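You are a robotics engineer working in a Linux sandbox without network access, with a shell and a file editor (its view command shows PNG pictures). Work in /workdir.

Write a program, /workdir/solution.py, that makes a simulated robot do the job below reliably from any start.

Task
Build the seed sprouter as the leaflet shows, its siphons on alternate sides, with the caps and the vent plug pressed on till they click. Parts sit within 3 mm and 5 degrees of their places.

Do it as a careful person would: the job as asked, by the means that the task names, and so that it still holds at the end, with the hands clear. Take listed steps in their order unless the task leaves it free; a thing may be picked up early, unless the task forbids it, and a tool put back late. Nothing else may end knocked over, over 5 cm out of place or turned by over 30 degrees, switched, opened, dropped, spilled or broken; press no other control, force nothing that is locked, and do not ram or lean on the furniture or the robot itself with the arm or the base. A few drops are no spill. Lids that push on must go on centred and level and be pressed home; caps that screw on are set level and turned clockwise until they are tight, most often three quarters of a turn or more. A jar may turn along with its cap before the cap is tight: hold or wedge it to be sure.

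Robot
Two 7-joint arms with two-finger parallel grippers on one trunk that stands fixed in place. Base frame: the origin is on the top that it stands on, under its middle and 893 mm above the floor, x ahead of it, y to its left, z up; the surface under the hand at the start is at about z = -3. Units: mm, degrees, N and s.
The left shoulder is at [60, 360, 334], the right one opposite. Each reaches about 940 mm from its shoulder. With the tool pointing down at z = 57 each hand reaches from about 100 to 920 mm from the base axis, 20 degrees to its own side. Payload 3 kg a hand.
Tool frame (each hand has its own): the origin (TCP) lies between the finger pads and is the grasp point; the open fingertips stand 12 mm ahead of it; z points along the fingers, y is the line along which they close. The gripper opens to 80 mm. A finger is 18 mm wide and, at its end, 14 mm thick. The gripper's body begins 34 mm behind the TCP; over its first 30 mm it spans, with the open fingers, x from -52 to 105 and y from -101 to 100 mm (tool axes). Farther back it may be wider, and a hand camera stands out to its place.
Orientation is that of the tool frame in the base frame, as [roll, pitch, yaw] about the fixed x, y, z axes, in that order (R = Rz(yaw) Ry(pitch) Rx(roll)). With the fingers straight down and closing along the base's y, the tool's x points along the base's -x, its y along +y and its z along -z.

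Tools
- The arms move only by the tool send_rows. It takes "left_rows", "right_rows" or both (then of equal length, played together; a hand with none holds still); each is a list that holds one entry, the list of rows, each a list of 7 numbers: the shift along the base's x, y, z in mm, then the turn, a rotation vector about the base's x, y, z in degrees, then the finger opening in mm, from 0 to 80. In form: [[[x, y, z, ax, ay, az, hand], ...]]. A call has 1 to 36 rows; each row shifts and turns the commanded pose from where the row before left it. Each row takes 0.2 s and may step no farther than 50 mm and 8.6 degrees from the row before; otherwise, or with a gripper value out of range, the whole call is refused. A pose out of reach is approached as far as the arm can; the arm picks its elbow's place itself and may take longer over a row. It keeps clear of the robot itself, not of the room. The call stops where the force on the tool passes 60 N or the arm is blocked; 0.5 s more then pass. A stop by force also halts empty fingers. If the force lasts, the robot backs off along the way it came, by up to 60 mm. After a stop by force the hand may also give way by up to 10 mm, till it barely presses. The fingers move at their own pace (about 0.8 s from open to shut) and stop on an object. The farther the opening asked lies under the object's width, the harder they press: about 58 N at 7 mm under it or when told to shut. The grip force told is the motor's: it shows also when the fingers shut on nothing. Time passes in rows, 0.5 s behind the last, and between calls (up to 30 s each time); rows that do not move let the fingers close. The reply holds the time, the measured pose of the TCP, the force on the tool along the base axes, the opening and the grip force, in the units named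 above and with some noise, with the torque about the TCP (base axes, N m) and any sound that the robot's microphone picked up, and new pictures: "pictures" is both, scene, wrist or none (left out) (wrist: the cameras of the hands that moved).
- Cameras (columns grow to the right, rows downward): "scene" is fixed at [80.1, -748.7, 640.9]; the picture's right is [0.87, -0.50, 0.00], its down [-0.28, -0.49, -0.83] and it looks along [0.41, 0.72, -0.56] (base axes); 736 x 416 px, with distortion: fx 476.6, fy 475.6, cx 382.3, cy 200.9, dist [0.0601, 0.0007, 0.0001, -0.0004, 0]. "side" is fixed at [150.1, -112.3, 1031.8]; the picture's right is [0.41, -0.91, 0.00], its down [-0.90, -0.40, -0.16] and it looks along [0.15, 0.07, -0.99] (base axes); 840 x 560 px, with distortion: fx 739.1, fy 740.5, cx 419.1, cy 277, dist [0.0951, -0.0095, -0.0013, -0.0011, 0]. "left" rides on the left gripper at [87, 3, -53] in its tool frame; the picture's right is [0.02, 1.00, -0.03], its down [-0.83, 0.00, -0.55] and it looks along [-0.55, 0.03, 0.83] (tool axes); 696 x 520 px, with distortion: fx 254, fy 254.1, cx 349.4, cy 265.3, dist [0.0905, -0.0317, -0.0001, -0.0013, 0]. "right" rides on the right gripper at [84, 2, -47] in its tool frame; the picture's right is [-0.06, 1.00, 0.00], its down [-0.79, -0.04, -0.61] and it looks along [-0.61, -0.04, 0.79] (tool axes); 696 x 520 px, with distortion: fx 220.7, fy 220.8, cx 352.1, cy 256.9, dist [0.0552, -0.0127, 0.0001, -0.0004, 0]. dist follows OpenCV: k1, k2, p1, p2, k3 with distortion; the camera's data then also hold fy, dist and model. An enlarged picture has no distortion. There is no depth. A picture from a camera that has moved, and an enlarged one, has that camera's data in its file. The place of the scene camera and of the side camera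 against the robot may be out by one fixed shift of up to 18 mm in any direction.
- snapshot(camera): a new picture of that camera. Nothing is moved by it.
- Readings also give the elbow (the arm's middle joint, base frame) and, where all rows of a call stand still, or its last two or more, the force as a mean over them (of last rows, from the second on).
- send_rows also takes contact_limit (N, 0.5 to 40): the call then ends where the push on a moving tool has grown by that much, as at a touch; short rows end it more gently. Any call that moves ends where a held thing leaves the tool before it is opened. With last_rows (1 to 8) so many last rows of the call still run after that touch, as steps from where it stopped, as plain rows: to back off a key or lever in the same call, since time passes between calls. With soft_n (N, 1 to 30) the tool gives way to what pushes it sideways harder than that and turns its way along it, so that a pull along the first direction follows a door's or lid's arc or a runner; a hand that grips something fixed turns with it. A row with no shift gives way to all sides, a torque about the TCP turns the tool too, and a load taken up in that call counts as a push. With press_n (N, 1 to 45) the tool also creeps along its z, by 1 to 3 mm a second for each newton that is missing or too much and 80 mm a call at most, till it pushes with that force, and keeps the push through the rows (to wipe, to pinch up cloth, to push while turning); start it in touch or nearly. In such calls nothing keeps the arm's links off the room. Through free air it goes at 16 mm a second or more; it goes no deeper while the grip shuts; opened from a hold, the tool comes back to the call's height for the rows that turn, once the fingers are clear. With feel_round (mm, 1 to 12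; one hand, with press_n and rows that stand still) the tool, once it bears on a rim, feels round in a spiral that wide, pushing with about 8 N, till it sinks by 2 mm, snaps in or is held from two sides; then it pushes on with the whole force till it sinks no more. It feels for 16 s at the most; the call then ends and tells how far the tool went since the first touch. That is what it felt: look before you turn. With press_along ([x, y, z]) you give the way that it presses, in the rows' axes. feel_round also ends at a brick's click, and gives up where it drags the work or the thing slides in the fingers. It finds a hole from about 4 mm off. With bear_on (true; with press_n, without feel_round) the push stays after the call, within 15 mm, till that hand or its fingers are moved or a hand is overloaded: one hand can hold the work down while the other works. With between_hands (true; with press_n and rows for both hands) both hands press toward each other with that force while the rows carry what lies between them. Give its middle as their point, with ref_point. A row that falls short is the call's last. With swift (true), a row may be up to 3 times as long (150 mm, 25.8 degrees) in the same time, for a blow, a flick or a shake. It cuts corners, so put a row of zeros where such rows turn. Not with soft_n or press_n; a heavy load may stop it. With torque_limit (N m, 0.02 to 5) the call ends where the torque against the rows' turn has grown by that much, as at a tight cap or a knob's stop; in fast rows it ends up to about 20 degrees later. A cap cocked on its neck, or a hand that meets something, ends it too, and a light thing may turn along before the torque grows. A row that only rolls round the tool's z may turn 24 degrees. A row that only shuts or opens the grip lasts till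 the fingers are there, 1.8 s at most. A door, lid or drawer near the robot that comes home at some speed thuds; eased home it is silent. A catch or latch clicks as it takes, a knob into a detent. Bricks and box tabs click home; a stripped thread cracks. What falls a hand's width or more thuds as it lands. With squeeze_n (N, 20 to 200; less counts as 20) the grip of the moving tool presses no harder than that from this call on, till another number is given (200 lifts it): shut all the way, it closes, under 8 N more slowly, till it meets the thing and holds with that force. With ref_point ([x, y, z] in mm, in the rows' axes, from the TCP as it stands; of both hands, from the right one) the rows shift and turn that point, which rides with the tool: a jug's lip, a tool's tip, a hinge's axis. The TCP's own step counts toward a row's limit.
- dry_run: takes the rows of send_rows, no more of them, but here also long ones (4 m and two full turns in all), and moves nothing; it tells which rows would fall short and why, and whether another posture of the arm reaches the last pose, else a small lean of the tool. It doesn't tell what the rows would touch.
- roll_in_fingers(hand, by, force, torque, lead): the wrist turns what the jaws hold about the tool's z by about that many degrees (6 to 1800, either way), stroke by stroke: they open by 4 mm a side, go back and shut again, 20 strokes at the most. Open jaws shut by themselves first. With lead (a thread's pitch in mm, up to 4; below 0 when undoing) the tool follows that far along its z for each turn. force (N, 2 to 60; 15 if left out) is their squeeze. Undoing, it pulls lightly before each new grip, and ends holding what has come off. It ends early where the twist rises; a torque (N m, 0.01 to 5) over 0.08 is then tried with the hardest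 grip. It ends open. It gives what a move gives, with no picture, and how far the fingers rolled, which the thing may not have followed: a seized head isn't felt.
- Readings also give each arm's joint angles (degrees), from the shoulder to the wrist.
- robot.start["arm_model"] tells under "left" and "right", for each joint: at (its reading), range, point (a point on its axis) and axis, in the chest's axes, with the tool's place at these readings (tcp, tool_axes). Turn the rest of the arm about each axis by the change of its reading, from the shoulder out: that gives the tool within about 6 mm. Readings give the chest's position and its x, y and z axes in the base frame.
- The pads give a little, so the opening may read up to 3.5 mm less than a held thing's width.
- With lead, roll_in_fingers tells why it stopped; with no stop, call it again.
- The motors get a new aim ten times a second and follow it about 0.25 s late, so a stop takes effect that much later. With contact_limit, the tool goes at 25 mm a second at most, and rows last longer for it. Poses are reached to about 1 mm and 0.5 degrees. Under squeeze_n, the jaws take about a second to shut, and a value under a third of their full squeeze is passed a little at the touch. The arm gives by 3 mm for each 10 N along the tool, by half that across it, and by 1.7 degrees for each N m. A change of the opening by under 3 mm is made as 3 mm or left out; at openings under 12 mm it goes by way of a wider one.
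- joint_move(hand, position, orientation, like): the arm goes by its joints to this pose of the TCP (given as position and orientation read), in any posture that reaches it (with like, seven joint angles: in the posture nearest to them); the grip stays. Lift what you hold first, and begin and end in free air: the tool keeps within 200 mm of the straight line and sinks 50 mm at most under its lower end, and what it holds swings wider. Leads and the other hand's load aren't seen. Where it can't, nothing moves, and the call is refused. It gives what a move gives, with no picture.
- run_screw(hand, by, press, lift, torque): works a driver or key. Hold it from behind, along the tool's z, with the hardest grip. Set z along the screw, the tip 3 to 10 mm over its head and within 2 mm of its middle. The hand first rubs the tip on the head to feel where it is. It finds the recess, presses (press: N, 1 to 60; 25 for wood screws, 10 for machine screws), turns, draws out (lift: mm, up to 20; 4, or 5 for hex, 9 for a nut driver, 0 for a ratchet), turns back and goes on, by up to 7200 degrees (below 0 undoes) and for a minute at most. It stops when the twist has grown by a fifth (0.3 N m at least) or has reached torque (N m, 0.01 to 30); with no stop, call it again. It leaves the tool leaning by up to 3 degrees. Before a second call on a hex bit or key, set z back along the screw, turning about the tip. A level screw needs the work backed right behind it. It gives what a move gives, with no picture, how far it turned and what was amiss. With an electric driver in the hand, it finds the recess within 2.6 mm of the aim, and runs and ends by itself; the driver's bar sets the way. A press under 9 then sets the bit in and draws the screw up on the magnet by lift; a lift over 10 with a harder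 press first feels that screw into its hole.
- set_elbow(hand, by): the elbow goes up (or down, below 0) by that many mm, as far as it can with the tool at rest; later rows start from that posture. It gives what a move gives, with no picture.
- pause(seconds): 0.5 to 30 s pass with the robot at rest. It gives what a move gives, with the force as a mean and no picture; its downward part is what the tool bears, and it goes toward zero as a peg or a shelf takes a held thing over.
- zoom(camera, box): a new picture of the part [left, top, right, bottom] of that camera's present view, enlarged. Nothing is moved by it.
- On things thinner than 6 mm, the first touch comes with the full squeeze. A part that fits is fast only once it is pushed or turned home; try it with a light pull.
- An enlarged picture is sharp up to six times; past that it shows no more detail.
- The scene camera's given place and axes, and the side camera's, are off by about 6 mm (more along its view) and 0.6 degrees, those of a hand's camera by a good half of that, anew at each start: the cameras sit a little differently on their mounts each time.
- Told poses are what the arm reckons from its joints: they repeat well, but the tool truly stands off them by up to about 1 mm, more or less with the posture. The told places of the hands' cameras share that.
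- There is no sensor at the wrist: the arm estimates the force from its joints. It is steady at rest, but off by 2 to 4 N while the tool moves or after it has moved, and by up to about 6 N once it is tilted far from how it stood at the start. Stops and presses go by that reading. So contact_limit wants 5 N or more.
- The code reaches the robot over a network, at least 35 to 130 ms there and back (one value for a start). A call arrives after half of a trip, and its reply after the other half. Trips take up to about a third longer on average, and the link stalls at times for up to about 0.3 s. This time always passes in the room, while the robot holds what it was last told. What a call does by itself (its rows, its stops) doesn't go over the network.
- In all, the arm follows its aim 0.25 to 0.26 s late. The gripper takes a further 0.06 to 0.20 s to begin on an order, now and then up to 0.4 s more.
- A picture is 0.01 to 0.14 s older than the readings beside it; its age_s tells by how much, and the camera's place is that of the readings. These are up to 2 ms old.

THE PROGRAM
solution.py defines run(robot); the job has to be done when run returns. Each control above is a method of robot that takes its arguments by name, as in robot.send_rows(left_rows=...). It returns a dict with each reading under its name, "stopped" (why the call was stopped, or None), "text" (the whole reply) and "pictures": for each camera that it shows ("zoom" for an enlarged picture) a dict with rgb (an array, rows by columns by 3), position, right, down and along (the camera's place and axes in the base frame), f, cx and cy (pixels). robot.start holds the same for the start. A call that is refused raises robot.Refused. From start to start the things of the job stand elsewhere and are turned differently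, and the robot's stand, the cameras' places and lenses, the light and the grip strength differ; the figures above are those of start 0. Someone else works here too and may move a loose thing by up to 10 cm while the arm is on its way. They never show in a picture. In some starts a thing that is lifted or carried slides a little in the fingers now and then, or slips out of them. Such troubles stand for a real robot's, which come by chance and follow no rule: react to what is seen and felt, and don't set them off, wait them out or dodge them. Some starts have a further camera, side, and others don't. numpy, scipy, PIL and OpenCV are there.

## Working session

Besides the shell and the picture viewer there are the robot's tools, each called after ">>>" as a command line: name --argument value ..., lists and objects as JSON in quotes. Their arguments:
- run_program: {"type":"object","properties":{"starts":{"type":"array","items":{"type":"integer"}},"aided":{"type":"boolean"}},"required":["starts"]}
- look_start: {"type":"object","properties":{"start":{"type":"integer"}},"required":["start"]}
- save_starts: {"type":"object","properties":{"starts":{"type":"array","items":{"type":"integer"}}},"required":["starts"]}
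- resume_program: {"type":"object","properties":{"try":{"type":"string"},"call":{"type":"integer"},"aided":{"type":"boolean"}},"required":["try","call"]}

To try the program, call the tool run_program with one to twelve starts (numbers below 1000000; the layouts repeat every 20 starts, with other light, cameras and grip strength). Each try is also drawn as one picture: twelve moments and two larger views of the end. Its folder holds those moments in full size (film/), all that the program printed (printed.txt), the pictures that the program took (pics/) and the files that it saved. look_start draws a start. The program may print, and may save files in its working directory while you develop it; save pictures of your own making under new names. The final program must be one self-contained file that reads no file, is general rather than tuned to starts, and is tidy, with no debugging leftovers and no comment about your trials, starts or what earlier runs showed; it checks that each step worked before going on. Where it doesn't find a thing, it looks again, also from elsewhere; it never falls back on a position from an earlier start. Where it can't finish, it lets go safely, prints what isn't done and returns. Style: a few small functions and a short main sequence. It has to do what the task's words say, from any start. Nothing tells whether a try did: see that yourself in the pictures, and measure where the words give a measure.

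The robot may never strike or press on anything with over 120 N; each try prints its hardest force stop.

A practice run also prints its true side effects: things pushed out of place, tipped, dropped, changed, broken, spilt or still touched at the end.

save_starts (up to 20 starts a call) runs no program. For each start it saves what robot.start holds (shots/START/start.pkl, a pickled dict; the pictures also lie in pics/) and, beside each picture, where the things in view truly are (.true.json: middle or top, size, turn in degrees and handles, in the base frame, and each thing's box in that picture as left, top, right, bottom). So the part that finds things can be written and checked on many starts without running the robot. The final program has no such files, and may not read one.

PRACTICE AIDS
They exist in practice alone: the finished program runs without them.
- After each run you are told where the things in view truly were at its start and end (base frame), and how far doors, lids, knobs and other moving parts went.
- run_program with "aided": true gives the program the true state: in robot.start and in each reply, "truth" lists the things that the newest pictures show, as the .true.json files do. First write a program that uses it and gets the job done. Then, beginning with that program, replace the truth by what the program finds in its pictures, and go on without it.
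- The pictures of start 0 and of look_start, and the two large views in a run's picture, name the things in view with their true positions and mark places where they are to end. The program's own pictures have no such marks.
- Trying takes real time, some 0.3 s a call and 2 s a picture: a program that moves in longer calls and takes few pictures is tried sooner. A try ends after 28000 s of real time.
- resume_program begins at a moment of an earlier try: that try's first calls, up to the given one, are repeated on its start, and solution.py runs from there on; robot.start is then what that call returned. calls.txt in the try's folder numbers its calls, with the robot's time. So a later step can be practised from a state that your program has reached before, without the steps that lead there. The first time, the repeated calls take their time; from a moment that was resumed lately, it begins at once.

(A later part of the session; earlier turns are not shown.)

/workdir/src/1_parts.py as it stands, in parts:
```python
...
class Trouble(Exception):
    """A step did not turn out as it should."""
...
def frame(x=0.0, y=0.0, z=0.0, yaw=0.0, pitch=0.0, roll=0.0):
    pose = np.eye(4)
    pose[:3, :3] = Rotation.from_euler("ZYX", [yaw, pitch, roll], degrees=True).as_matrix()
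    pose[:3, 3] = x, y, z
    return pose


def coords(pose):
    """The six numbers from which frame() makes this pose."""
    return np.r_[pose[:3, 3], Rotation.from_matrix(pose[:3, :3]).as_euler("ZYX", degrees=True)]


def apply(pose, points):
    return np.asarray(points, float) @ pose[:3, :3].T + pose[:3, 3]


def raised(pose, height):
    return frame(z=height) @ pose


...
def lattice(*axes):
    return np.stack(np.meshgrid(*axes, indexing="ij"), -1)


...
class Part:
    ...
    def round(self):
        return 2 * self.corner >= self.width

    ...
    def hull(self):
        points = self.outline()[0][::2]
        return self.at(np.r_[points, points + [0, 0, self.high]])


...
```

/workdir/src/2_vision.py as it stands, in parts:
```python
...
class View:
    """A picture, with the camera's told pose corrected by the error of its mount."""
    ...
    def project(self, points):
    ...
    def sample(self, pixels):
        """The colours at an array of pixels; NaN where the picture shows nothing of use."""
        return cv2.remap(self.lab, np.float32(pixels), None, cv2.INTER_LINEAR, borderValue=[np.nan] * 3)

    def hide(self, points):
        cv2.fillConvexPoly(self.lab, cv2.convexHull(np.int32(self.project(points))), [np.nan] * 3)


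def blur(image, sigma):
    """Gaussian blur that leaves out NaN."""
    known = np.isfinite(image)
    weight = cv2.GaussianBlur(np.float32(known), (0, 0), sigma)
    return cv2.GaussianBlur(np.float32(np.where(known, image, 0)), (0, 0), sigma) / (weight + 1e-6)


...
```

```bash
cd /workdir; cat > src/3_arm.py <<'E'

# ---------------------------------------------------------------- the arms

TOOL_TO_HAND = frame(pitch=180)
BODY = np.array([[[-26, -102, 34], [26, 102, 100]], [[-52, -20, 46], [-26, 20, 100]],
                 [[-108, -24, 44], [-70, 24, 90]], [[-48, -48, 100], [48, 48, 260]]])
FINGERTIP = 11.0
LOOK_DOWN = 35.0    # the hand's pitch at which its camera looks straight down


def finger_boxes(opening):
    finger = np.array([[[-9, 0, -FINGERTIP], [9, 14, 7]], [[-11, 0, 7], [11, 26, 45]]]) + [0, opening / 2, 0]
    return np.r_[finger, finger * [1, -1, 1]]


def box_points(boxes, counts):
    return np.concatenate([lattice(*map(np.linspace, low, high, counts)).reshape(-1, 3) for low, high in boxes])


class Arm:
    def __init__(self, robot, name, side):
        self.robot, self.name, self.side = robot, name, side
        self.shoulder = np.array([60, 360 * side, 334.0])
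        self.mount, self.opening, self.clicks = np.eye(4), 80.0, 0
        self.note(robot.start)
        self.aim = self.pose
        self.lens = View(robot.start["pictures"][name], self.mount)
        self.lens_hand = self.pose

    def note(self, reply):
        roll, pitch, yaw = reply[self.name + "_orientation"]
        self.pose = frame(*reply[self.name + "_position"], yaw, pitch, roll) @ TOOL_TO_HAND
        self.width = reply[self.name + "_grip_width"]
        self.force = np.array(reply[self.name + "_force"])
        self.clicks += "click" in str(reply.get("sound", ""))

    def twist(self, pose):
        """How far the wrist is turned from the middle of its range."""
        heading = complex(*pose[:2, 0]) / complex(*pose[:2, 3] - self.shoulder[:2])
        return np.angle(heading * (1 + 1j * self.side), deg=True)

    def stretch(self, pose):
        """The distance from the shoulder to the wrist joint."""
        x, y, z = apply(inverse(pose), self.shoulder)
        return np.hypot(np.hypot(x, y) - 88, z - 207)

    def between(self, start, end, step=30.0, turn=7.0, pivot=np.eye(4)):
        """Poses after start up to end: the pivot goes straight, the wrist turns the way it can."""
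        a, b = coords(start @ pivot), coords(end @ pivot)
        b[3] += 360 * np.round((self.twist(end) - self.twist(start) - b[3] + a[3]) / 360)
        swing = np.linalg.norm(b[3:] - a[3:])
        count = max(1, int(np.ceil(max(np.linalg.norm(b[:3] - a[:3]) / step, swing / turn))))
        return [frame(*c) @ inverse(pivot) for c in np.linspace(a, b, count + 1)[1:]]

    def through(self, stations, **pace):
        return [pose for leg in zip([self.aim, *stations], stations) for pose in self.between(*leg, **pace)]

    def rows(self, poses):
        rows = [[*(b - a)[:3, 3], *Rotation.from_matrix(b[:3, :3] @ a[:3, :3].T).as_rotvec(degrees=True),
                 self.opening] for a, b in zip([self.aim, *poses], poses)]
        return {self.name + "_rows": [np.array(rows).tolist()]}

    def send(self, poses, **options):
        reply = self.robot.send_rows(**self.rows(poses), **options)
        self.note(reply)
        strayed = np.abs(coords(inverse(poses[-1]) @ self.pose)).max() > 4
        self.aim = self.pose if reply["stopped"] or strayed or "press_n" in options else poses[-1]
        return reply["stopped"] or ("it fell short" if strayed else None)

    def move(self, *stations, **pace):
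        poses = self.through(stations, **pace) + [stations[-1]]
        for first in range(0, len(poses), 36):
            stopped = self.send(poses[first:first + 36])
            if stopped:
                raise Trouble(f"the {self.name} arm stopped: {stopped}")

    def ease(self, target, force):
        """Go slowly to a pose, or until something pushes back."""
        return self.send(self.through([target], step=5), contact_limit=force)

    def press(self, force, seconds, **options):
        self.send([self.aim] * int(5 * seconds), press_n=force, press_along=[0, 0, -1], **options)

    def grip(self, opening):
        self.opening = opening
        self.send([self.aim] * 3)

    def reaches(self, poses):
        return "every row is in reach" in self.robot.dry_run(**self.rows(poses))["text"]

    def park(self):
        """Go up and aside, out of the other arm's way, and set the elbow upright."""
        home = frame(470, 470 * self.side, 400)
        if np.abs(self.pose - home).max() < 3:
            return
        self.move(raised(self.aim, max(0, 320 - self.aim[2, 3])), home, step=45)
        self.note(self.robot.joint_move(hand=self.name, position=home[:3, 3].tolist(),
                                        orientation=[180, 0, 180], like=[-15, -25, 0, 134, 0, 71, -15]))
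        self.aim = self.pose

    def look(self, points=None):
        """A picture from the hand's camera; given points, enlarged on them, with the hand blanked out."""
        if points is None:
            return View(self.robot.snapshot(camera=self.name)["pictures"][self.name], self.mount)
        pixels = self.lens.project(apply(self.lens_hand @ inverse(self.pose), points))
        size = np.array(self.lens.lab.shape[1::-1])
        middle = (pixels.max(0) + pixels.min(0)) / 2
        half = np.maximum(np.ptp(pixels, axis=0) / 2 + 20, size / 12)
        box = np.r_[np.clip(middle - half, 0, size * 5 / 6), np.clip(middle + half, size / 6, size)]
        reply = self.robot.zoom(camera=self.name, box=np.int32(box).tolist())
        view = View(reply["pictures"]["zoom"], self.mount)
        for solid in (*finger_boxes(self.width), BODY[0]):
            margin = np.sign(solid - solid.mean(0))
            view.hide(apply(self.pose, box_points([solid + margin], (2, 9, 2))))
        return view

E
cat > src/4_plan.py <<'E'

# ---------------------------------------------------------------- planning

BODY_POINTS = box_points(BODY, (3, 7, 3))


def box_distance(points, half, low, high):
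    beyond = np.c_[abs(points[:, :2]) - half, np.maximum(low - points[:, 2], points[:, 2] - high)]
    return np.linalg.norm(np.maximum(beyond, 0), axis=1) + np.minimum(beyond.max(1), 0)


def part_distance(part, points):
    points = apply(inverse(part.pose), points) / part.scale
    distance = box_distance(points, part.width / 2, 0, part.high)
    if part.high > 30:
        return np.maximum(distance, -box_distance(points, part.width / 2 - WALL, WALL, 1000))
    return np.minimum(distance, box_distance(points, min(14, part.width / 2), 0, part.top))


def grasps(part):
    """Hand poses in the part's frame that take it, and its width between the pads there."""
    if "tier" in part.name:
        wall = frame(0, (part.width - WALL) / 2 * part.scale, part.top * part.scale - 10)
        return [frame(yaw=side) @ wall @ frame(yaw=yaw, pitch=pitch)
                for side in range(0, 360, 90) for yaw in (0, 180) for pitch in (0, 15)], WALL
    shoulder, width = (part.high, 28) if part.name == "lid" else (part.low, part.width)
    holds = []
    for yaw, pitch in itertools.product(range(0, 360, 20), (0, -15, 15, 30, 42, 54)):
        lean = np.radians(pitch)
        height = shoulder * part.scale + 2.5 + FINGERTIP * np.cos(lean) + 9 * abs(np.sin(lean))
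        holds.append(frame(yaw=yaw) @ frame(5 * np.sin(lean) ** 3, 0, height, pitch=pitch))
    return holds, width


def turned(part, goal):
    """The poses in which a part looks the same as at the goal."""
    step = 20 if part.round else 90 if part.name == "lid" else 360
    return [goal @ frame(yaw=yaw) for yaw in range(0, 360, step)]

E
cat > src/5_job.py <<'E'

# ---------------------------------------------------------------- the job

HOVER = 60.0


class Bench:
    """The two arms and what they know of the board: its frame, the stack and the loose parts."""

    def __init__(self, robot):
        self.arms = [Arm(robot, "left", 1), Arm(robot, "right", -1)]
        self.board, self.scale = np.eye(4), 1.0
        self.stack, self.loose = [], []

    # ---- clearance

    def clearance(self, points):
        """How near the points come to the stack, the loose parts, the leaflet or the board's ends."""
        x, y, z = apply(inverse(self.board), points).T
        leaflet = np.maximum(0.87 * (122 - y) + 0.5 * z, z - 265)
        ends = np.maximum(500 - abs(x), z - 240)
        return min(d.min() for d in (leaflet, ends, *(part_distance(p, points) for p in self.stack + self.loose)))

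    def strain(self, arm, pose, fingers):
        """How awkward a hand pose is; infinite where the hand has no room or the arm no reach."""
        stretch, twist = arm.stretch(pose), abs(arm.twist(pose))
        if twist > 150 or not 170 < stretch < 712:
            return np.inf
        body = apply(pose, BODY_POINTS)
        room = min(self.clearance(body), self.clearance(apply(pose, fingers)) + 4,
                   body[:, 2].min() - self.board[2, 3] + 2)
        bases = [np.linalg.norm(body[:, :2] - other.shoulder[:2], axis=1).min() - (0 if other is arm else 25)
                 for other in self.arms]
        if room < 6 or min(bases) < 85:
            return np.inf
        return (max(0, 240 - stretch, stretch - 680) + max(0, 115 - min(bases)) + max(0, twist - 125)
                + 2 * max(0, 25 - self.clearance(body)) + 0.02 * (stretch + twist))

    def route(self, arm, start, end, load=np.zeros((0, 3)), pivot=np.eye(4)):
        """Stations from start to end, no higher than the hand and its load need to pass."""
        points = np.r_[BODY_POINTS, box_points(finger_boxes(arm.opening), (2, 2, 2)), load]
        for height in np.arange(40, 400, 15):
            up, over = (raised(pose, max(0, height - pose[2, 3])) for pose in (start, end))
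            swept = np.concatenate([apply(pose, points) for pose in arm.between(up, over, 15, pivot=pivot)])
            if self.clearance(swept) > 15:
                break
        return [up, over, end]

    def go(self, arm, end):
        for other in self.arms:
            if other is not arm:
                self.park(other)
        arm.move(*self.route(arm, arm.aim, end))

    def park(self, arm):
        home = frame(470, 470 * arm.side, 400)
        if np.abs(arm.pose - home).max() > 3:
            arm.move(*self.route(arm, arm.aim, frame(440, 300 * arm.side, 300)), home, step=45)
            arm.note(arm.robot.joint_move(hand=arm.name, position=home[:3, 3].tolist(),
                                          orientation=[180, 0, 180], like=[-15, -25, 0, 134, 0, 71, -15]))
            arm.aim = arm.pose

    # ---- looking

    def look_down(self, arm, eye, points):
        heading = np.angle(complex(*(eye - arm.shoulder)[:2]), deg=True) / 2
        self.go(arm, frame(*eye, heading, LOOK_DOWN) @ frame(88, 0, -51))
        if arm.opening < 80:
            arm.grip(80)
        return arm.look(points)

    def calibrate(self):
        for arm in self.arms:
            arm.move(raised(arm.aim, max(0, 400 - arm.aim[2, 3])), frame(470, 470 * arm.side, 400))
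        for arm in self.arms:
            views = []
            for x, y, z, yaw, pitch in ((420, 280, 310, -45, -5), (400, 60, 300, 0, -10), (430, -20, 300, 45, 10),
                                        (430, 170, 300, -70, 10), (420, 50, 330, -170, 45),
                                        (400, -130, 330, -120, 60), (360, -40, 330, -90, LOOK_DOWN)):
                arm.move(frame(x, y * arm.side, z, yaw * arm.side, pitch))
                views.append(arm.look())
            arm.mount = mount_error(views)
            if not self.stack:
                self.find_dish(arm)
            self.park(arm)

    def find_dish(self, arm):
        region = [[200, -280], [500, 280]]
        view = arm.look(lattice(*np.transpose(region), [DISH.high]).reshape(-1, 3))
        for dish in candidates(view, DISH, frame(), region, 3):
            views = [self.look_down(arm, dish.at([shift, shift, 230]), dish.hull()) for shift in (-42, 42)]
            dish, support = fit(dish, views, [5, 5, 8, 3, 0, 0, 0.03], 5)
            if support > 0.7 and abs(dish.pose[2, 3]) < 20:
                x, y, z, yaw = coords(dish.pose)[:4]
                dish.pose = self.board = frame(x, y, z, (yaw + 45) % 90 - 135)
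                self.stack, self.scale = [dish], dish.scale
                return
        raise Trouble("the drip dish was not found")

    def survey(self):
        """Find the parts that lie on the board, each arm looking at its own half."""
        found = []
        for arm in self.arms:
            region = np.sort(np.c_[[-40 * arm.side, -BOARD[1, 0] * arm.side], BOARD[:, 1]], axis=0)
            corners = apply(self.board, lattice(*region.T, [20]).reshape(-1, 3))
            view = self.look_down(arm, apply(self.board, [-220 * arm.side, -10, 400]), corners)
            for kind in (*TIERS, LID, CAP, PLUG):
                for guess in candidates(view, replace(kind, scale=self.scale), self.board, region, 3):
                    if guess.score < 0.4 or any(np.linalg.norm((guess.pose - p.pose)[:2, 3]) < (guess.width + p.width) / 2.2 for p in found + self.stack):
                        continue
                    close = arm.look(guess.hull())
                    part, support = fit(guess, [close], [5, 5, 0, 5, 0, 0, 0], 5)
                    if support > 0.6:
                        found.append(siphon_ahead(part, close) if "tier" in part.name else part)
        self.loose = found

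    def inspect(self, arm, part):
        """Measure a part of the stack from straight above."""
        view = self.look_down(arm, part.at([0, 0, part.top + 180]), part.hull())
        return fit(part, [view], [3, 3, 3, 3, 2, 2, 0], 5)

    # ---- moving parts

    def plan(self, part, goal):
        """The arm, grasp and final pose of the part that take the least strain and are in reach."""
        holds, width = grasps(part)
        taking, leaving = (box_points(finger_boxes(width + gap), (4, 4, 3)) for gap in (16, 10))
        options = []
        for arm, hold in itertools.product(self.arms, holds):
            cost = self.strain(arm, part.pose @ hold, taking) + abs(coords(hold)[4])
            if np.isfinite(cost):
                ends = [(cost + self.strain(arm, end @ hold, leaving), arm, hold, end) for end in turned(part, goal)]
                options += [end for end in sorted(ends, key=lambda e: e[0])[:6:3] if np.isfinite(end[0])]
        for arm in self.arms:
            self.park(arm)
        for cost, arm, hold, end in sorted(options, key=lambda e: e[0])[:60]:
            take, leave = part.pose @ hold, end @ hold
            stations = [*self.route(arm, arm.aim, raised(take, HOVER)), take,
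                        *self.carrying(arm, part, hold, raised(take, 20), raised(leave, HOVER))[0], leave]
            if arm.reaches(arm.through(stations, step=150, turn=35)[:36]):
                return arm, hold, inverse(goal) @ end
        raise Trouble(f"no arm can bring the {part.name} to its place")

    def carrying(self, arm, part, hold, start, end):
        held = replace(part, pose=inverse(hold))
        pivot = frame(*held.pose[:3, 3])
        return self.route(arm, start, end, held.hull(), pivot), pivot

    def take(self, arm, part, hold):
        """Look at the part from close by, grip it and return it as it lies in the hand's frame."""
        width = grasps(part)[1]
        self.go(arm, raised(part.pose @ hold, HOVER))
        if arm.opening < 80:
            arm.grip(80)
        part, support = fit(part, [arm.look(part.hull())], [3, 3, 0, 0 if part.round else 3, 0, 0, 0], 4)
        if support < 0.6:
            raise Trouble(f"the {part.name} is no longer where it was")
        arm.grip(width + 16)
        arm.move(raised(part.pose @ hold, 35))
        if arm.ease(part.pose @ hold, 12):
            raise Trouble(f"the fingers met something on their way to the {part.name}")
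        arm.grip(0)
        if abs(arm.width - width + 0.5) > 1 + width / 10:
            raise Trouble(f"the fingers missed the {part.name}")
        part, support = fit(part, [arm.look(part.hull())], [1, 1, 0.3, 0 if part.round else 2, 0.3, 0.3, 0], 3)
        return replace(part, pose=inverse(arm.pose) @ part.pose)

    def bring(self, name, base, seat):
        self.survey()
        parts = [p for p in self.loose if p.name == name]
        if not parts:
            raise Trouble(f"the {name} was not found")
        part = parts[0]
        self.loose.remove(part)
        arm, hold, turn = self.plan(part, base.pose @ seat)
        seen, support = self.inspect(arm, base)
        base.pose = frame(*coords(seen.pose)[:4])
        goal = base.pose @ seat @ turn
        self.park(arm)
        held = self.take(arm, part, hold)
        hold = inverse(held.pose)
        arm.move(raised(arm.aim, 20), step=8)
        stations, pivot = self.carrying(arm, part, hold, arm.aim, raised(goal @ hold, HOVER))
        arm.move(*stations, step=20, turn=6, pivot=pivot)
        part = replace(held, pose=arm.pose @ held.pose)
        part, support = fit(part, [arm.look(part.hull())], [2, 2, 2, 0 if part.round else 2, 3, 3, 0], 4)
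        arm.move(raised(goal @ hold, 18), step=10)
        clicks = arm.clicks
        arm.ease(raised(goal @ hold, -2), 10 if part.round else 20)
        log("gap", coords(inverse(goal) @ arm.pose @ held.pose))
        if part.round:
            arm.look(replace(held, pose=arm.pose @ held.pose).hull())
            arm.press(45, 2, feel_round=3)
            log("pressed", coords(inverse(goal) @ arm.pose @ held.pose))
        arm.grip(grasps(part)[1] + 10)
        arm.move(raised(arm.aim, HOVER), step=15)
        seen, support = self.inspect(arm, replace(part, pose=goal))
        log("RESULT", name, arm.name, coords(inverse(goal) @ seen.pose), support)
        self.stack.append(seen)
        return seen


def siphon_ahead(tier, view):
    """The tier, turned by quarters so that its x points to the siphon."""
    ring = np.exp(1j * np.linspace(0, 2 * np.pi, 40))[:, None] * np.arange(0, 12, 0.4) + SIPHON_OFFSET
    spots = np.stack([ring.real, ring.imag, 0 * ring.real + SIPHON_FOOT], -1)
    turns = [replace(tier, pose=tier.pose @ frame(yaw=yaw)) for yaw in range(0, 360, 90)]
    marks = [np.nanmean(np.diff(blur(view.sample(view.project(t.at(spots)))[..., 0], 1.5)) ** 2) for t in turns]
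    log("siphon", np.array(marks) / max(marks))
    return turns[np.nanargmax(marks)]


def run(robot):
    bench = Bench(robot)
    bench.calibrate()
    base = bench.stack[0]
    for level, kind in enumerate(TIERS):
        base = bench.bring(kind.name, base, frame(0, 0, (base.top - kind.low) * bench.scale, 180 * (level > 0)))
        bench.bring("cap", base, frame(SIPHON_OFFSET * bench.scale, 0, SIPHON_FOOT * bench.scale))
    lid = bench.bring("lid", base, frame(z=(base.top - LID.low) * bench.scale))
    bench.bring("plug", lid, frame(z=(LID.top - PLUG.low) * bench.scale))
    for arm in bench.arms:
        bench.park(arm)
E
cat > src/9_dev.py <<'E'


# ================= development wrapper
import pickle as _pk, traceback as _tb
np.set_printoptions(precision=2, suppress=True, linewidth=220)
_log = open("log.txt", "w")
def log(*a):
    print(*[round(float(x), 2) if isinstance(x, (float, np.floating)) else x for x in a], file=_log, flush=True)
    if a and str(a[0]).startswith("!"): print(*a)
class _Proxy:
    def __init__(s, r): s.r = r; s.start = r.start; s.Refused = r.Refused; s.n = 0
    def __getattr__(s, name):
        def call(**k):
            s.n += 1
            r = getattr(s.r, name)(**k)
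            if name in ("zoom", "snapshot"):
                for p in r["pictures"].values(): p["n"] = s.n
            elif name == "dry_run": log("  ", s.n, "dry", list(k)[0], r["text"][:170])
            else:
                h = k.get("hand") or ("left" if "left_rows" in k else "right")
                extra = {a: b for a, b in r.items() if not a.startswith(("left_", "right_", "chest", "text", "pict", "clock", "truth")) and "joints allow" not in a and b is not None}
                log("  ", s.n, r.get("clock"), name[:5], h[0], {a: b for a, b in k.items() if a in ("contact_limit", "press_n", "feel_round")} or "", r[h + "_position"], "F", r[h + "_force"], "w", r[h + "_grip_width"], "q", np.int32(r[h + "_joint angles"]), extra or "")
            return r
        return call
_vi = View.__init__
def _init(s, p, m): _vi(s, p, m); s.n = p.get("n"); s.rgb = p["rgb"]; s.mount = m; s.hidden = []
View.__init__ = _init
_vh = View.hide
def _hide(s, p): _vh(s, p); s.hidden.append(p)
View.hide = _hide
_fit = fit; _fits = []
def fit(part, views, spread, reach, *a, **k):
    new, q = _fit(part, views, spread, reach, *a, **k)
    who = _tb.extract_stack()[-2].name
    log("fit", who, part.name, [v.n for v in views], "score", getattr(part, "score", ""), "q", q, coords(new.pose), "d", coords(inverse(part.pose) @ new.pose), round(new.scale * 110, 2))
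    _fits.append(dict(who=who, part=dict(vars(part)), new=new.pose, q=q, spread=spread, reach=reach, more=(a, k), views=[(v.n, v.mount, v.hidden) for v in views]))
    return new, q
_cand = candidates
def candidates(view, kind, ground, region, count):
    c = _cand(view, kind, ground, region, count)
    _fits.append(dict(who="cand", part=dict(vars(kind)), ground=ground, region=region, views=[(view.n, view.mount, view.hidden)]))
    return c
_me = mount_error
def mount_error(v):
    m = _me(v); log("mount", coords(m)); return m
_run = run
def run(robot):
    try: _run(_Proxy(robot))
    except Exception: log("!", _tb.format_exc()[-700:])
    _pk.dump(_fits, open("fits.pkl", "wb"))
E
cat > dev/mk.sh <<'E'
cd /workdir
if [ "$1" = final ]; then cat src/[1-8]_*.py | grep -v '#DEV' | grep -v -E '^\s*log\(' > solution.py; else cat src/[1-9]_*.py > solution.py; fi
python3 -m py_compile solution.py
E
sh dev/mk.sh
```

```text
(no output)
```

>>> run_program --starts '[13]'

```text
start 13: the program ran to its end; ended at 174 s after 116 calls; force stops 0; side effects: none; picture: runs/009_start13/film.png
truly, at the start (base frame, mm): sprouting tier middle [333.0, 255.0, 19.0], turned 103.0 degrees; sprouting tier middle [413.0, -338.0, 19.0], turned 62.0 degrees; sprouting tier middle [352.0, 113.0, 19.0], turned 110.0 degrees; sprouter lid middle [375.0, -199.0, 14.0], turned 97.0 degrees; siphon cap middle [210.0, 150.0, 9.0], turned -58.0 degrees; siphon cap middle [229.0, 76.0, 9.0], turned 119.0 degrees; siphon cap middle [251.0, -220.0, 9.0], turned 121.0 degrees; vent plug middle [257.0, -369.0, 12.0], turned -170.0 degrees; sprouter leaflet middle [551.0, 54.0, 119.0], turned -83.0 degrees; misting bottle trigger middle [203.0, 500.0, 177.0], turned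 to -0.0 degrees (shut 0.0, open 20.0); drip dish middle [341.0, -45.0, 25.0], turned -83.0 degrees; sprouter kit board middle [312.0, -49.0, 2.0], turned -83.0 degrees
truly, at the end (base frame, mm): sprouting tier middle [342.0, -45.0, 61.0], turned -83.0 degrees; sprouting tier middle [413.0, -338.0, 19.0], turned 62.0 degrees; sprouting tier middle [352.0, 113.0, 19.0], turned 110.0 degrees; sprouter lid middle [375.0, -199.0, 14.0], turned 97.0 degrees; siphon cap middle [210.0, 150.0, 9.0], turned -58.0 degrees; siphon cap middle [229.0, 76.0, 9.0], turned 119.0 degrees; siphon cap middle [251.0, -220.0, 9.0], turned 121.0 degrees; vent plug middle [257.0, -369.0, 12.0], turned -170.0 degrees; sprouter kit board middle [312.0, -49.0, 2.0], turned -83.0 degrees; drip dish middle [342.0, -45.0, 25.0], turned -83.0 degrees; sprouter leaflet middle [551.0, 54.0, 119.0], turned -83.0 degrees; misting bottle trigger middle [203.0, 500.0, 177.0], turned to -0.0 degrees (shut 0.0, open 20.0); misting bottle middle [173.0, 501.0, 107.0], turned 177.0 degrees
truly, parts that move: misting bottle trigger turns from 0 (shut) to 20 (open) degrees: -0 at the start, -0 to -0 on the way, -0 at the end
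! Traceback (most recent call last):
  File "solution.py", line 684, in run
    try: _run(_Proxy(robot))
         ~~~~^^^^^^^^^^^^^^^
  File "solution.py", line 632, in run
    bench.bring("cap", base, frame(SIPHON_OFFSET * bench.scale, 0, SIPHON_FOOT * bench.scale))
    ~~~~~~~~~~~^^^^^^^^^^^^^^^^^^^^^^^^^^^^^^^^^^^^^^^^^^^^^^^^^^^^^^^^^^^^^^^^^^^^^^^^^^^^^^^
  File "solution.py", line 593, in bring
    held = self.take(arm, part, hold)
  File "solution.py", line 570, in take
    raise Trouble(f"the {part.name} is no longer where it was")
<run_path>.Trouble: the cap is no longer where it was
```

```bash
cd /workdir && cat src/1_parts.py src/2_vision.py
```

```text
"""Build the seed sprouter: three tiers with their siphon caps, then the lid and its vent plug.

Lengths are in mm, angles in degrees. A pose is a 4 x 4 matrix in the base frame. A part's frame
lies in the middle of its foot, z up; a tier's x points to its siphon. A hand's frame is the tool's,
turned over: z runs up the wrist, the fingers close along y and the camera stands at -x.
"""
import itertools
from dataclasses import dataclass, replace

import cv2
import numpy as np
from scipy.optimize import least_squares
from scipy.spatial.transform import Rotation


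class Trouble(Exception):
    """A step did not turn out as it should."""


# ---------------------------------------------------------------- poses

def frame(x=0.0, y=0.0, z=0.0, yaw=0.0, pitch=0.0, roll=0.0):
    pose = np.eye(4)
    pose[:3, :3] = Rotation.from_euler("ZYX", [yaw, pitch, roll], degrees=True).as_matrix()
    pose[:3, 3] = x, y, z
    return pose


def coords(pose):
    """The six numbers from which frame() makes this pose."""
    return np.r_[pose[:3, 3], Rotation.from_matrix(pose[:3, :3]).as_euler("ZYX", degrees=True)]


def apply(pose, points):
    return np.asarray(points, float) @ pose[:3, :3].T + pose[:3, 3]


def raised(pose, height):
    return frame(z=height) @ pose


def unit(vectors):
    return vectors / np.linalg.norm(vectors, axis=-1, keepdims=True)


def lattice(*axes):
    return np.stack(np.meshgrid(*axes, indexing="ij"), -1)


inverse = np.linalg.inv


# ---------------------------------------------------------------- the kit

@dataclass(eq=False)
class Part:
    """A part's widest body is a prism with rounded corners; all its sizes go with scale."""
    name: str
    tint: tuple     # weights on L, a, b under which it stands out
    width: float
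    corner: float
    low: float      # the body's lower and upper edge, and the whole part's height
    high: float
    top: float
    pose: np.ndarray = None
    scale: float = 1.0

    @property
    def round(self):
        return 2 * self.corner >= self.width

    def at(self, points):
        return apply(self.pose, self.scale * np.asarray(points, float))

    def place(self, x=0.0, z=0.0):
        return self.pose @ frame(x * self.scale, 0, z * self.scale)

    def outline(self):
        """Points round the body, seen from above, and their outward normals."""
        flat = self.width / 2 - self.corner
        arc = np.exp(0.5j * np.pi * np.arange(0.5, 16, 1 if self.round else 5) / 16)
        side = self.width / 2 + 1j * np.arange(-flat + 1, flat, 3)
        turns = 1j ** np.arange(4)[:, None]
        points = (turns * np.r_[side, flat * (1 + 1j) + self.corner * arc]).ravel()
        normals = (turns * np.r_[np.ones(len(side)), arc]).ravel()
        return [np.c_[v.real, v.imag, 0 * v.real] for v in (points, normals)]

    def hull(self):
        points = self.outline()[0][::2]
        return self.at(np.r_[points, points + [0, 0, self.high]])


DISH = Part("dish", (1, 0, 0), 110, 8, 0, 50, 50)
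LID = Part("lid", (1, 0, 0), 108, 8, 7, 10, 27)
CAP = Part("cap", (0, 0.95, 0.3), 17.2, 8.6, 0, 18, 18)
PLUG = Part("plug", (-1, 0, 0), 24, 12, 9, 22.5, 22.5)
TIERS = [Part(colour + " tier", tint, 110, 8, 7, 37, 37) for colour, tint in
         (("green", (0, -1, 0.2)), ("orange", (0, 0.65, 0.75)), ("purple", (0, 0.35, -0.95)))]
WALL = 3.0
SIPHON_OFFSET, SIPHON_RADIUS, SIPHON_FOOT, SIPHON_TOP = 28.0, 3.6, 5.0, 17.0
BOARD = np.array([[-385, -175], [385, 125]])    # about the dish: x to the right, y away from the robot


# ---------------------------------------------------------------- pictures

class View:
    """A picture, with the camera's told pose corrected by the error of its mount."""

    def __init__(self, picture, mount):
        told = frame(*picture["position"])
        axes = np.c_[picture["right"], picture["down"], picture["along"]]
        told[:3, :3] = Rotation.from_matrix(axes).as_matrix()
        self.pose = told @ mount
        self.eye = self.pose[:3, 3]
        self.focal = np.array([picture["f"], picture.get("fy", picture["f"])])
        self.centre = np.array([picture["cx"], picture["cy"]]) - 0.5
        self.dist = np.asarray(picture.get("dist", np.zeros(5)), float)
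        self.lab = cv2.cvtColor(np.float32(picture["rgb"]) / 255, cv2.COLOR_RGB2Lab)

    def project(self, points):
        x, y, z = np.moveaxis(apply(inverse(self.pose), points), -1, 0)
        z = np.maximum(z, 0.55 * np.hypot(x, y))
        x, y = x / z, y / z
        k1, k2, p1, p2, k3 = self.dist
        r = x * x + y * y
        gain = 1 + r * (k1 + r * (k2 + r * k3)) + 2 * (p1 * y + p2 * x)
        return np.stack([x * gain + p2 * r, y * gain + p1 * r], -1) * self.focal + self.centre

    def rays(self, pixels):
        flat = ((pixels - self.centre) / self.focal)[:, None]
        flat = cv2.undistortPointsIter(flat, np.eye(3), self.dist, None, None, (3, 30, 1e-6))
        return unit(np.c_[flat[:, 0], np.ones(len(flat))])

    def sample(self, pixels):
        """The colours at an array of pixels; NaN where the picture shows nothing of use."""
        return cv2.remap(self.lab, np.float32(pixels), None, cv2.INTER_LINEAR, borderValue=[np.nan] * 3)

    def hide(self, points):
        cv2.fillConvexPoly(self.lab, cv2.convexHull(np.int32(self.project(points))), [np.nan] * 3)


def blur(image, sigma):
    """Gaussian blur that leaves out NaN."""
    known = np.isfinite(image)
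    weight = cv2.GaussianBlur(np.float32(known), (0, 0), sigma)
    return cv2.GaussianBlur(np.float32(np.where(known, image, 0)), (0, 0), sigma) / (weight + 1e-6)


def matched_rays(views):
    """Features seen in two views: the views' numbers and the rays in each camera's frame."""
    sift = cv2.SIFT_create(2500, contrastThreshold=0.02, enable_precise_upscale=True)
    rays, marks, matches = [], [], []
    for view in views:
        spots, mark = sift.detectAndCompute(np.uint8(2.55 * view.lab[..., 0]), None)
        rays.append(view.rays(np.array([spot.pt for spot in spots])))
        marks.append(np.sqrt(mark / mark.sum(1, keepdims=True)))
    for i, j in itertools.combinations(range(len(views)), 2):
        for best, second in cv2.BFMatcher().knnMatch(marks[i], marks[j], k=2):
            a, b = rays[i][best.queryIdx], rays[j][best.trainIdx]
            if best.distance < 0.8 * second.distance and min(a[2], b[2]) > 0.6:
                matches.append((i, j, a, b))
    if len(matches) < 100:
        raise Trouble("the hand's camera shows too little to be calibrated")
    return [np.array(column) for column in zip(*matches)]


def mount_error(views):
    """The correction of a hand camera's pose that makes the rays to each feature meet."""
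    i, j, ray_i, ray_j = matched_rays(views)
    spread = np.r_[[3] * 3 + [0.4] * 3, ([0.15] * 3 + [0.025] * 3) * len(views)]

    def misses(x):
        poses = np.array([v.pose @ frame(*x[:6] + own) for v, own in zip(views, x[6:].reshape(-1, 6))])
        a, b = (np.einsum("nij,nj->ni", poses[k, :3, :3], ray) for k, ray in ((i, ray_i), (j, ray_j)))
        base = poses[j, :3, 3] - poses[i, :3, 3]
        across = np.c_[np.cross(base, a), np.cross(base, b)]
        return views[0].focal[0] * np.sum(unit(across)[:, :3] * b, 1)

    x = 0 * spread
    for limit in (8, 4, 2, 1, 0.8, 0.7):
        weight = np.maximum(0, 1 - (misses(x) / limit) ** 2) * 2.6 / limit
        x = least_squares(lambda x: np.r_[weight * misses(x), x / spread], x).x
    return frame(*x[:6])


# ---------------------------------------------------------------- finding and measuring parts

def candidates(view, kind, ground, region, count):
    """The likeliest poses of a part that stands in a region of the ground frame's plane."""
    step = 1 if kind.round else 2
    white = kind.tint[0] > 0
    height = kind.high if white else (kind.low + kind.high) / 2
    spots = lattice(*(np.arange(a, b, step) for a, b in np.transpose(region)), [height])[:, :, 0]
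    image = view.sample(view.project(apply(ground, spots))) @ np.float32(kind.tint)
    sigma = 0.9 if white else 1.8
    slopes = np.array(np.gradient(blur(image, sigma))) * 2.5 * sigma * np.isfinite(image)
    slopes /= np.hypot(*slopes) + (3 if white else 12)
    points, normals = kind.outline()
    half, yaws, scores = int(0.75 * kind.width / step), range(0, 1 if kind.round else 90, 3), []
    for yaw in yaws:
        cells = np.int32(np.round(apply(frame(yaw=yaw), points)[:, :2] * kind.scale / step)) + half
        kernels = np.zeros((2, 2 * half + 1, 2 * half + 1), np.float32)
        for kernel, normal in zip(kernels, apply(frame(yaw=yaw), normals).T):
            np.add.at(kernel, tuple(cells.T), -normal / len(cells))
        scores.append(sum(cv2.filter2D(s, -1, k, borderType=cv2.BORDER_CONSTANT) for s, k in zip(slopes, kernels)))
    score, turn, found = np.max(scores, 0), np.argmax(scores, 0), []
    while len(found) < count and score.max() > 0.25:
        cell = np.unravel_index(score.argmax(), score.shape)
        found.append(replace(kind, pose=ground @ frame(*spots[cell][:2], yaw=yaws[turn[cell]])))
        found[-1].score = score.max()  #DEV
        score[np.linalg.norm(spots - spots[cell], axis=-1) < 0.7 * kind.width] = 0
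    return found


def silhouette(view, part, reach):
    """Points on the part's silhouette (part frame), their outward directions in the picture,
    the pixels within reach where its tint falls off most, and by how much it does."""
    points, normals = part.outline()
    facing = np.sum((apply(inverse(part.pose), view.eye) - points) * normals, 1) > 0
    points[:, 2] = np.where(facing, part.low, part.high)
    pixels = view.project(part.at(points))
    along = view.project(part.at(points + 0.1 * np.cross([0, 0, 1], normals))) - pixels
    outward = unit(along[:, ::-1] * [-1, 1])
    per_mm = view.focal[0] / np.linalg.norm(part.pose[:3, 3] - view.eye)
    gap = int(np.clip(0.6 * per_mm, 3, 6))
    offsets = np.arange(-int(reach * per_mm) - gap, int(reach * per_mm) + gap + 0.1, 0.5)
    lines = view.sample(pixels[:, None] + offsets[:, None] * outward[:, None]) @ np.float32(part.tint)
    ramp = np.sin(np.linspace(np.pi, -np.pi, 2 * gap + 3))[1:-1]
    falls = np.lib.stride_tricks.sliding_window_view(lines, len(ramp), 1) @ (ramp / ramp[:gap].sum())
    seen = np.isfinite(falls[:, falls.shape[1] // 2])
    falls = np.nan_to_num(falls)
    edges = pixels + offsets[gap + falls.argmax(1), None] * outward
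    return points[seen], outward[seen] / per_mm, edges[seen], falls.max(1)[seen]


def fit(part, views, spread, reach):
    """Move a part onto its silhouette in the views; spread tells how far its x, y, z, yaw, pitch,
    roll and scale may be out. Returns it, with the share of the silhouette that the views confirm."""
    spread = np.maximum(spread, 1e-4)

    def moved(x):
        return replace(part, pose=part.pose @ frame(*(x * spread)[:6]), scale=part.scale + x[6] * spread[6])

    def misses(x):
        return np.concatenate([np.sum((view.project(moved(x).at(points)) - edges) * outward, 1)
                               for view, (points, outward, edges, _) in zip(views, found)])

    x = np.zeros(7)
    for limit in np.geomspace(reach, 0.8, 6):
        found = [silhouette(view, moved(x), limit) for view in views]
        clear = np.concatenate([f[3] for f in found]) > (2.5 if part.tint[0] else 6)
        if clear.sum() < 12:
            return part, 0.0
        for width in (limit, limit / 2, limit / 4):
            weight = clear / (1 + (misses(x) / width) ** 2) / limit
            x = least_squares(lambda x: np.r_[weight * misses(x), x / 2], x, method="lm", xtol=1e-3).x
    return moved(x), np.mean(clear & (abs(misses(x)) < 0.7))
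```

```bash
cd /workdir && cat src/3_arm.py src/4_plan.py
```

```text
# ---------------------------------------------------------------- the arms

TOOL_TO_HAND = frame(pitch=180)
BODY = np.array([[[-26, -102, 34], [26, 102, 100]], [[-52, -20, 46], [-26, 20, 100]],
                 [[-108, -24, 44], [-70, 24, 90]], [[-48, -48, 100], [48, 48, 260]]])
FINGERTIP = 11.0
LOOK_DOWN = 35.0    # the hand's pitch at which its camera looks straight down


def finger_boxes(opening):
    finger = np.array([[[-9, 0, -FINGERTIP], [9, 14, 7]], [[-11, 0, 7], [11, 26, 45]]]) + [0, opening / 2, 0]
    return np.r_[finger, finger * [1, -1, 1]]


def box_points(boxes, counts):
    return np.concatenate([lattice(*map(np.linspace, low, high, counts)).reshape(-1, 3) for low, high in boxes])


class Arm:
    def __init__(self, robot, name, side):
        self.robot, self.name, self.side = robot, name, side
        self.shoulder = np.array([60, 360 * side, 334.0])
        self.mount, self.opening, self.clicks = np.eye(4), 80.0, 0
        self.note(robot.start)
        self.aim = self.pose
        self.lens = View(robot.start["pictures"][name], self.mount)
        self.lens_hand = self.pose

    def note(self, reply):
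        roll, pitch, yaw = reply[self.name + "_orientation"]
        self.pose = frame(*reply[self.name + "_position"], yaw, pitch, roll) @ TOOL_TO_HAND
        self.width = reply[self.name + "_grip_width"]
        self.force = np.array(reply[self.name + "_force"])
        self.clicks += "click" in str(reply.get("sound", ""))

    def twist(self, pose):
        """How far the wrist is turned from the middle of its range."""
        heading = complex(*pose[:2, 0]) / complex(*pose[:2, 3] - self.shoulder[:2])
        return np.angle(heading * (1 + 1j * self.side), deg=True)

    def stretch(self, pose):
        """The distance from the shoulder to the wrist joint."""
        x, y, z = apply(inverse(pose), self.shoulder)
        return np.hypot(np.hypot(x, y) - 88, z - 207)

    def between(self, start, end, step=30.0, turn=7.0, pivot=np.eye(4)):
        """Poses after start up to end: the pivot goes straight, the wrist turns the way it can."""
        a, b = coords(start @ pivot), coords(end @ pivot)
        b[3] += 360 * np.round((self.twist(end) - self.twist(start) - b[3] + a[3]) / 360)
        swing = np.linalg.norm(b[3:] - a[3:])
        count = max(1, int(np.ceil(max(np.linalg.norm(b[:3] - a[:3]) / step, swing / turn))))
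        return [frame(*c) @ inverse(pivot) for c in np.linspace(a, b, count + 1)[1:]]

    def through(self, stations, **pace):
        return [pose for leg in zip([self.aim, *stations], stations) for pose in self.between(*leg, **pace)]

    def rows(self, poses):
        rows = [[*(b - a)[:3, 3], *Rotation.from_matrix(b[:3, :3] @ a[:3, :3].T).as_rotvec(degrees=True),
                 self.opening] for a, b in zip([self.aim, *poses], poses)]
        return {self.name + "_rows": [np.array(rows).tolist()]}

    def send(self, poses, **options):
        reply = self.robot.send_rows(**self.rows(poses), **options)
        self.note(reply)
        strayed = np.abs(coords(inverse(poses[-1]) @ self.pose)).max() > 4
        self.aim = self.pose if reply["stopped"] or strayed or "press_n" in options else poses[-1]
        return reply["stopped"] or ("it fell short" if strayed else None)

    def move(self, *stations, **pace):
        poses = self.through(stations, **pace) + [stations[-1]]
        for first in range(0, len(poses), 36):
            stopped = self.send(poses[first:first + 36])
            if stopped:
                raise Trouble(f"the {self.name} arm stopped: {stopped}")

    def ease(self, target, force):
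        """Go slowly to a pose, or until something pushes back."""
        return self.send(self.through([target], step=5), contact_limit=force)

    def press(self, force, seconds, **options):
        self.send([self.aim] * int(5 * seconds), press_n=force, press_along=[0, 0, -1], **options)

    def grip(self, opening):
        self.opening = opening
        self.send([self.aim] * 3)

    def reaches(self, poses):
        return "every row is in reach" in self.robot.dry_run(**self.rows(poses))["text"]

    def park(self):
        """Go up and aside, out of the other arm's way, and set the elbow upright."""
        home = frame(470, 470 * self.side, 400)
        if np.abs(self.pose - home).max() < 3:
            return
        self.move(raised(self.aim, max(0, 320 - self.aim[2, 3])), home, step=45)
        self.note(self.robot.joint_move(hand=self.name, position=home[:3, 3].tolist(),
                                        orientation=[180, 0, 180], like=[-15, -25, 0, 134, 0, 71, -15]))
        self.aim = self.pose

    def look(self, points=None):
        """A picture from the hand's camera; given points, enlarged on them, with the hand blanked out."""
        if points is None:
            return View(self.robot.snapshot(camera=self.name)["pictures"][self.name], self.mount)
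        pixels = self.lens.project(apply(self.lens_hand @ inverse(self.pose), points))
        size = np.array(self.lens.lab.shape[1::-1])
        middle = (pixels.max(0) + pixels.min(0)) / 2
        half = np.maximum(np.ptp(pixels, axis=0) / 2 + 20, size / 12)
        box = np.r_[np.clip(middle - half, 0, size * 5 / 6), np.clip(middle + half, size / 6, size)]
        reply = self.robot.zoom(camera=self.name, box=np.int32(box).tolist())
        view = View(reply["pictures"]["zoom"], self.mount)
        for solid in (*finger_boxes(self.width), BODY[0]):
            margin = np.sign(solid - solid.mean(0))
            view.hide(apply(self.pose, box_points([solid + margin], (2, 9, 2))))
        return view


# ---------------------------------------------------------------- planning

BODY_POINTS = box_points(BODY, (3, 7, 3))


def box_distance(points, half, low, high):
    beyond = np.c_[abs(points[:, :2]) - half, np.maximum(low - points[:, 2], points[:, 2] - high)]
    return np.linalg.norm(np.maximum(beyond, 0), axis=1) + np.minimum(beyond.max(1), 0)


def part_distance(part, points):
    points = apply(inverse(part.pose), points) / part.scale
    distance = box_distance(points, part.width / 2, 0, part.high)
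    if part.high > 30:
        return np.maximum(distance, -box_distance(points, part.width / 2 - WALL, WALL, 1000))
    return np.minimum(distance, box_distance(points, min(14, part.width / 2), 0, part.top))


def grasps(part):
    """Hand poses in the part's frame that take it, and its width between the pads there."""
    if "tier" in part.name:
        wall = frame(0, (part.width - WALL) / 2 * part.scale, part.top * part.scale - 10)
        return [frame(yaw=side) @ wall @ frame(yaw=yaw, pitch=pitch)
                for side in range(0, 360, 90) for yaw in (0, 180) for pitch in (0, 15)], WALL
    shoulder, width = (part.high, 28) if part.name == "lid" else (part.low, part.width)
    holds = []
    for yaw, pitch in itertools.product(range(0, 360, 20), (0, -15, 15, 30, 42, 54)):
        lean = np.radians(pitch)
        height = shoulder * part.scale + 2.5 + FINGERTIP * np.cos(lean) + 9 * abs(np.sin(lean))
        holds.append(frame(yaw=yaw) @ frame(5 * np.sin(lean) ** 3, 0, height, pitch=pitch))
    return holds, width


def turned(part, goal):
    """The poses in which a part looks the same as at the goal."""
    step = 20 if part.round else 90 if part.name == "lid" else 360
    return [goal @ frame(yaw=yaw) for yaw in range(0, 360, step)]
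```

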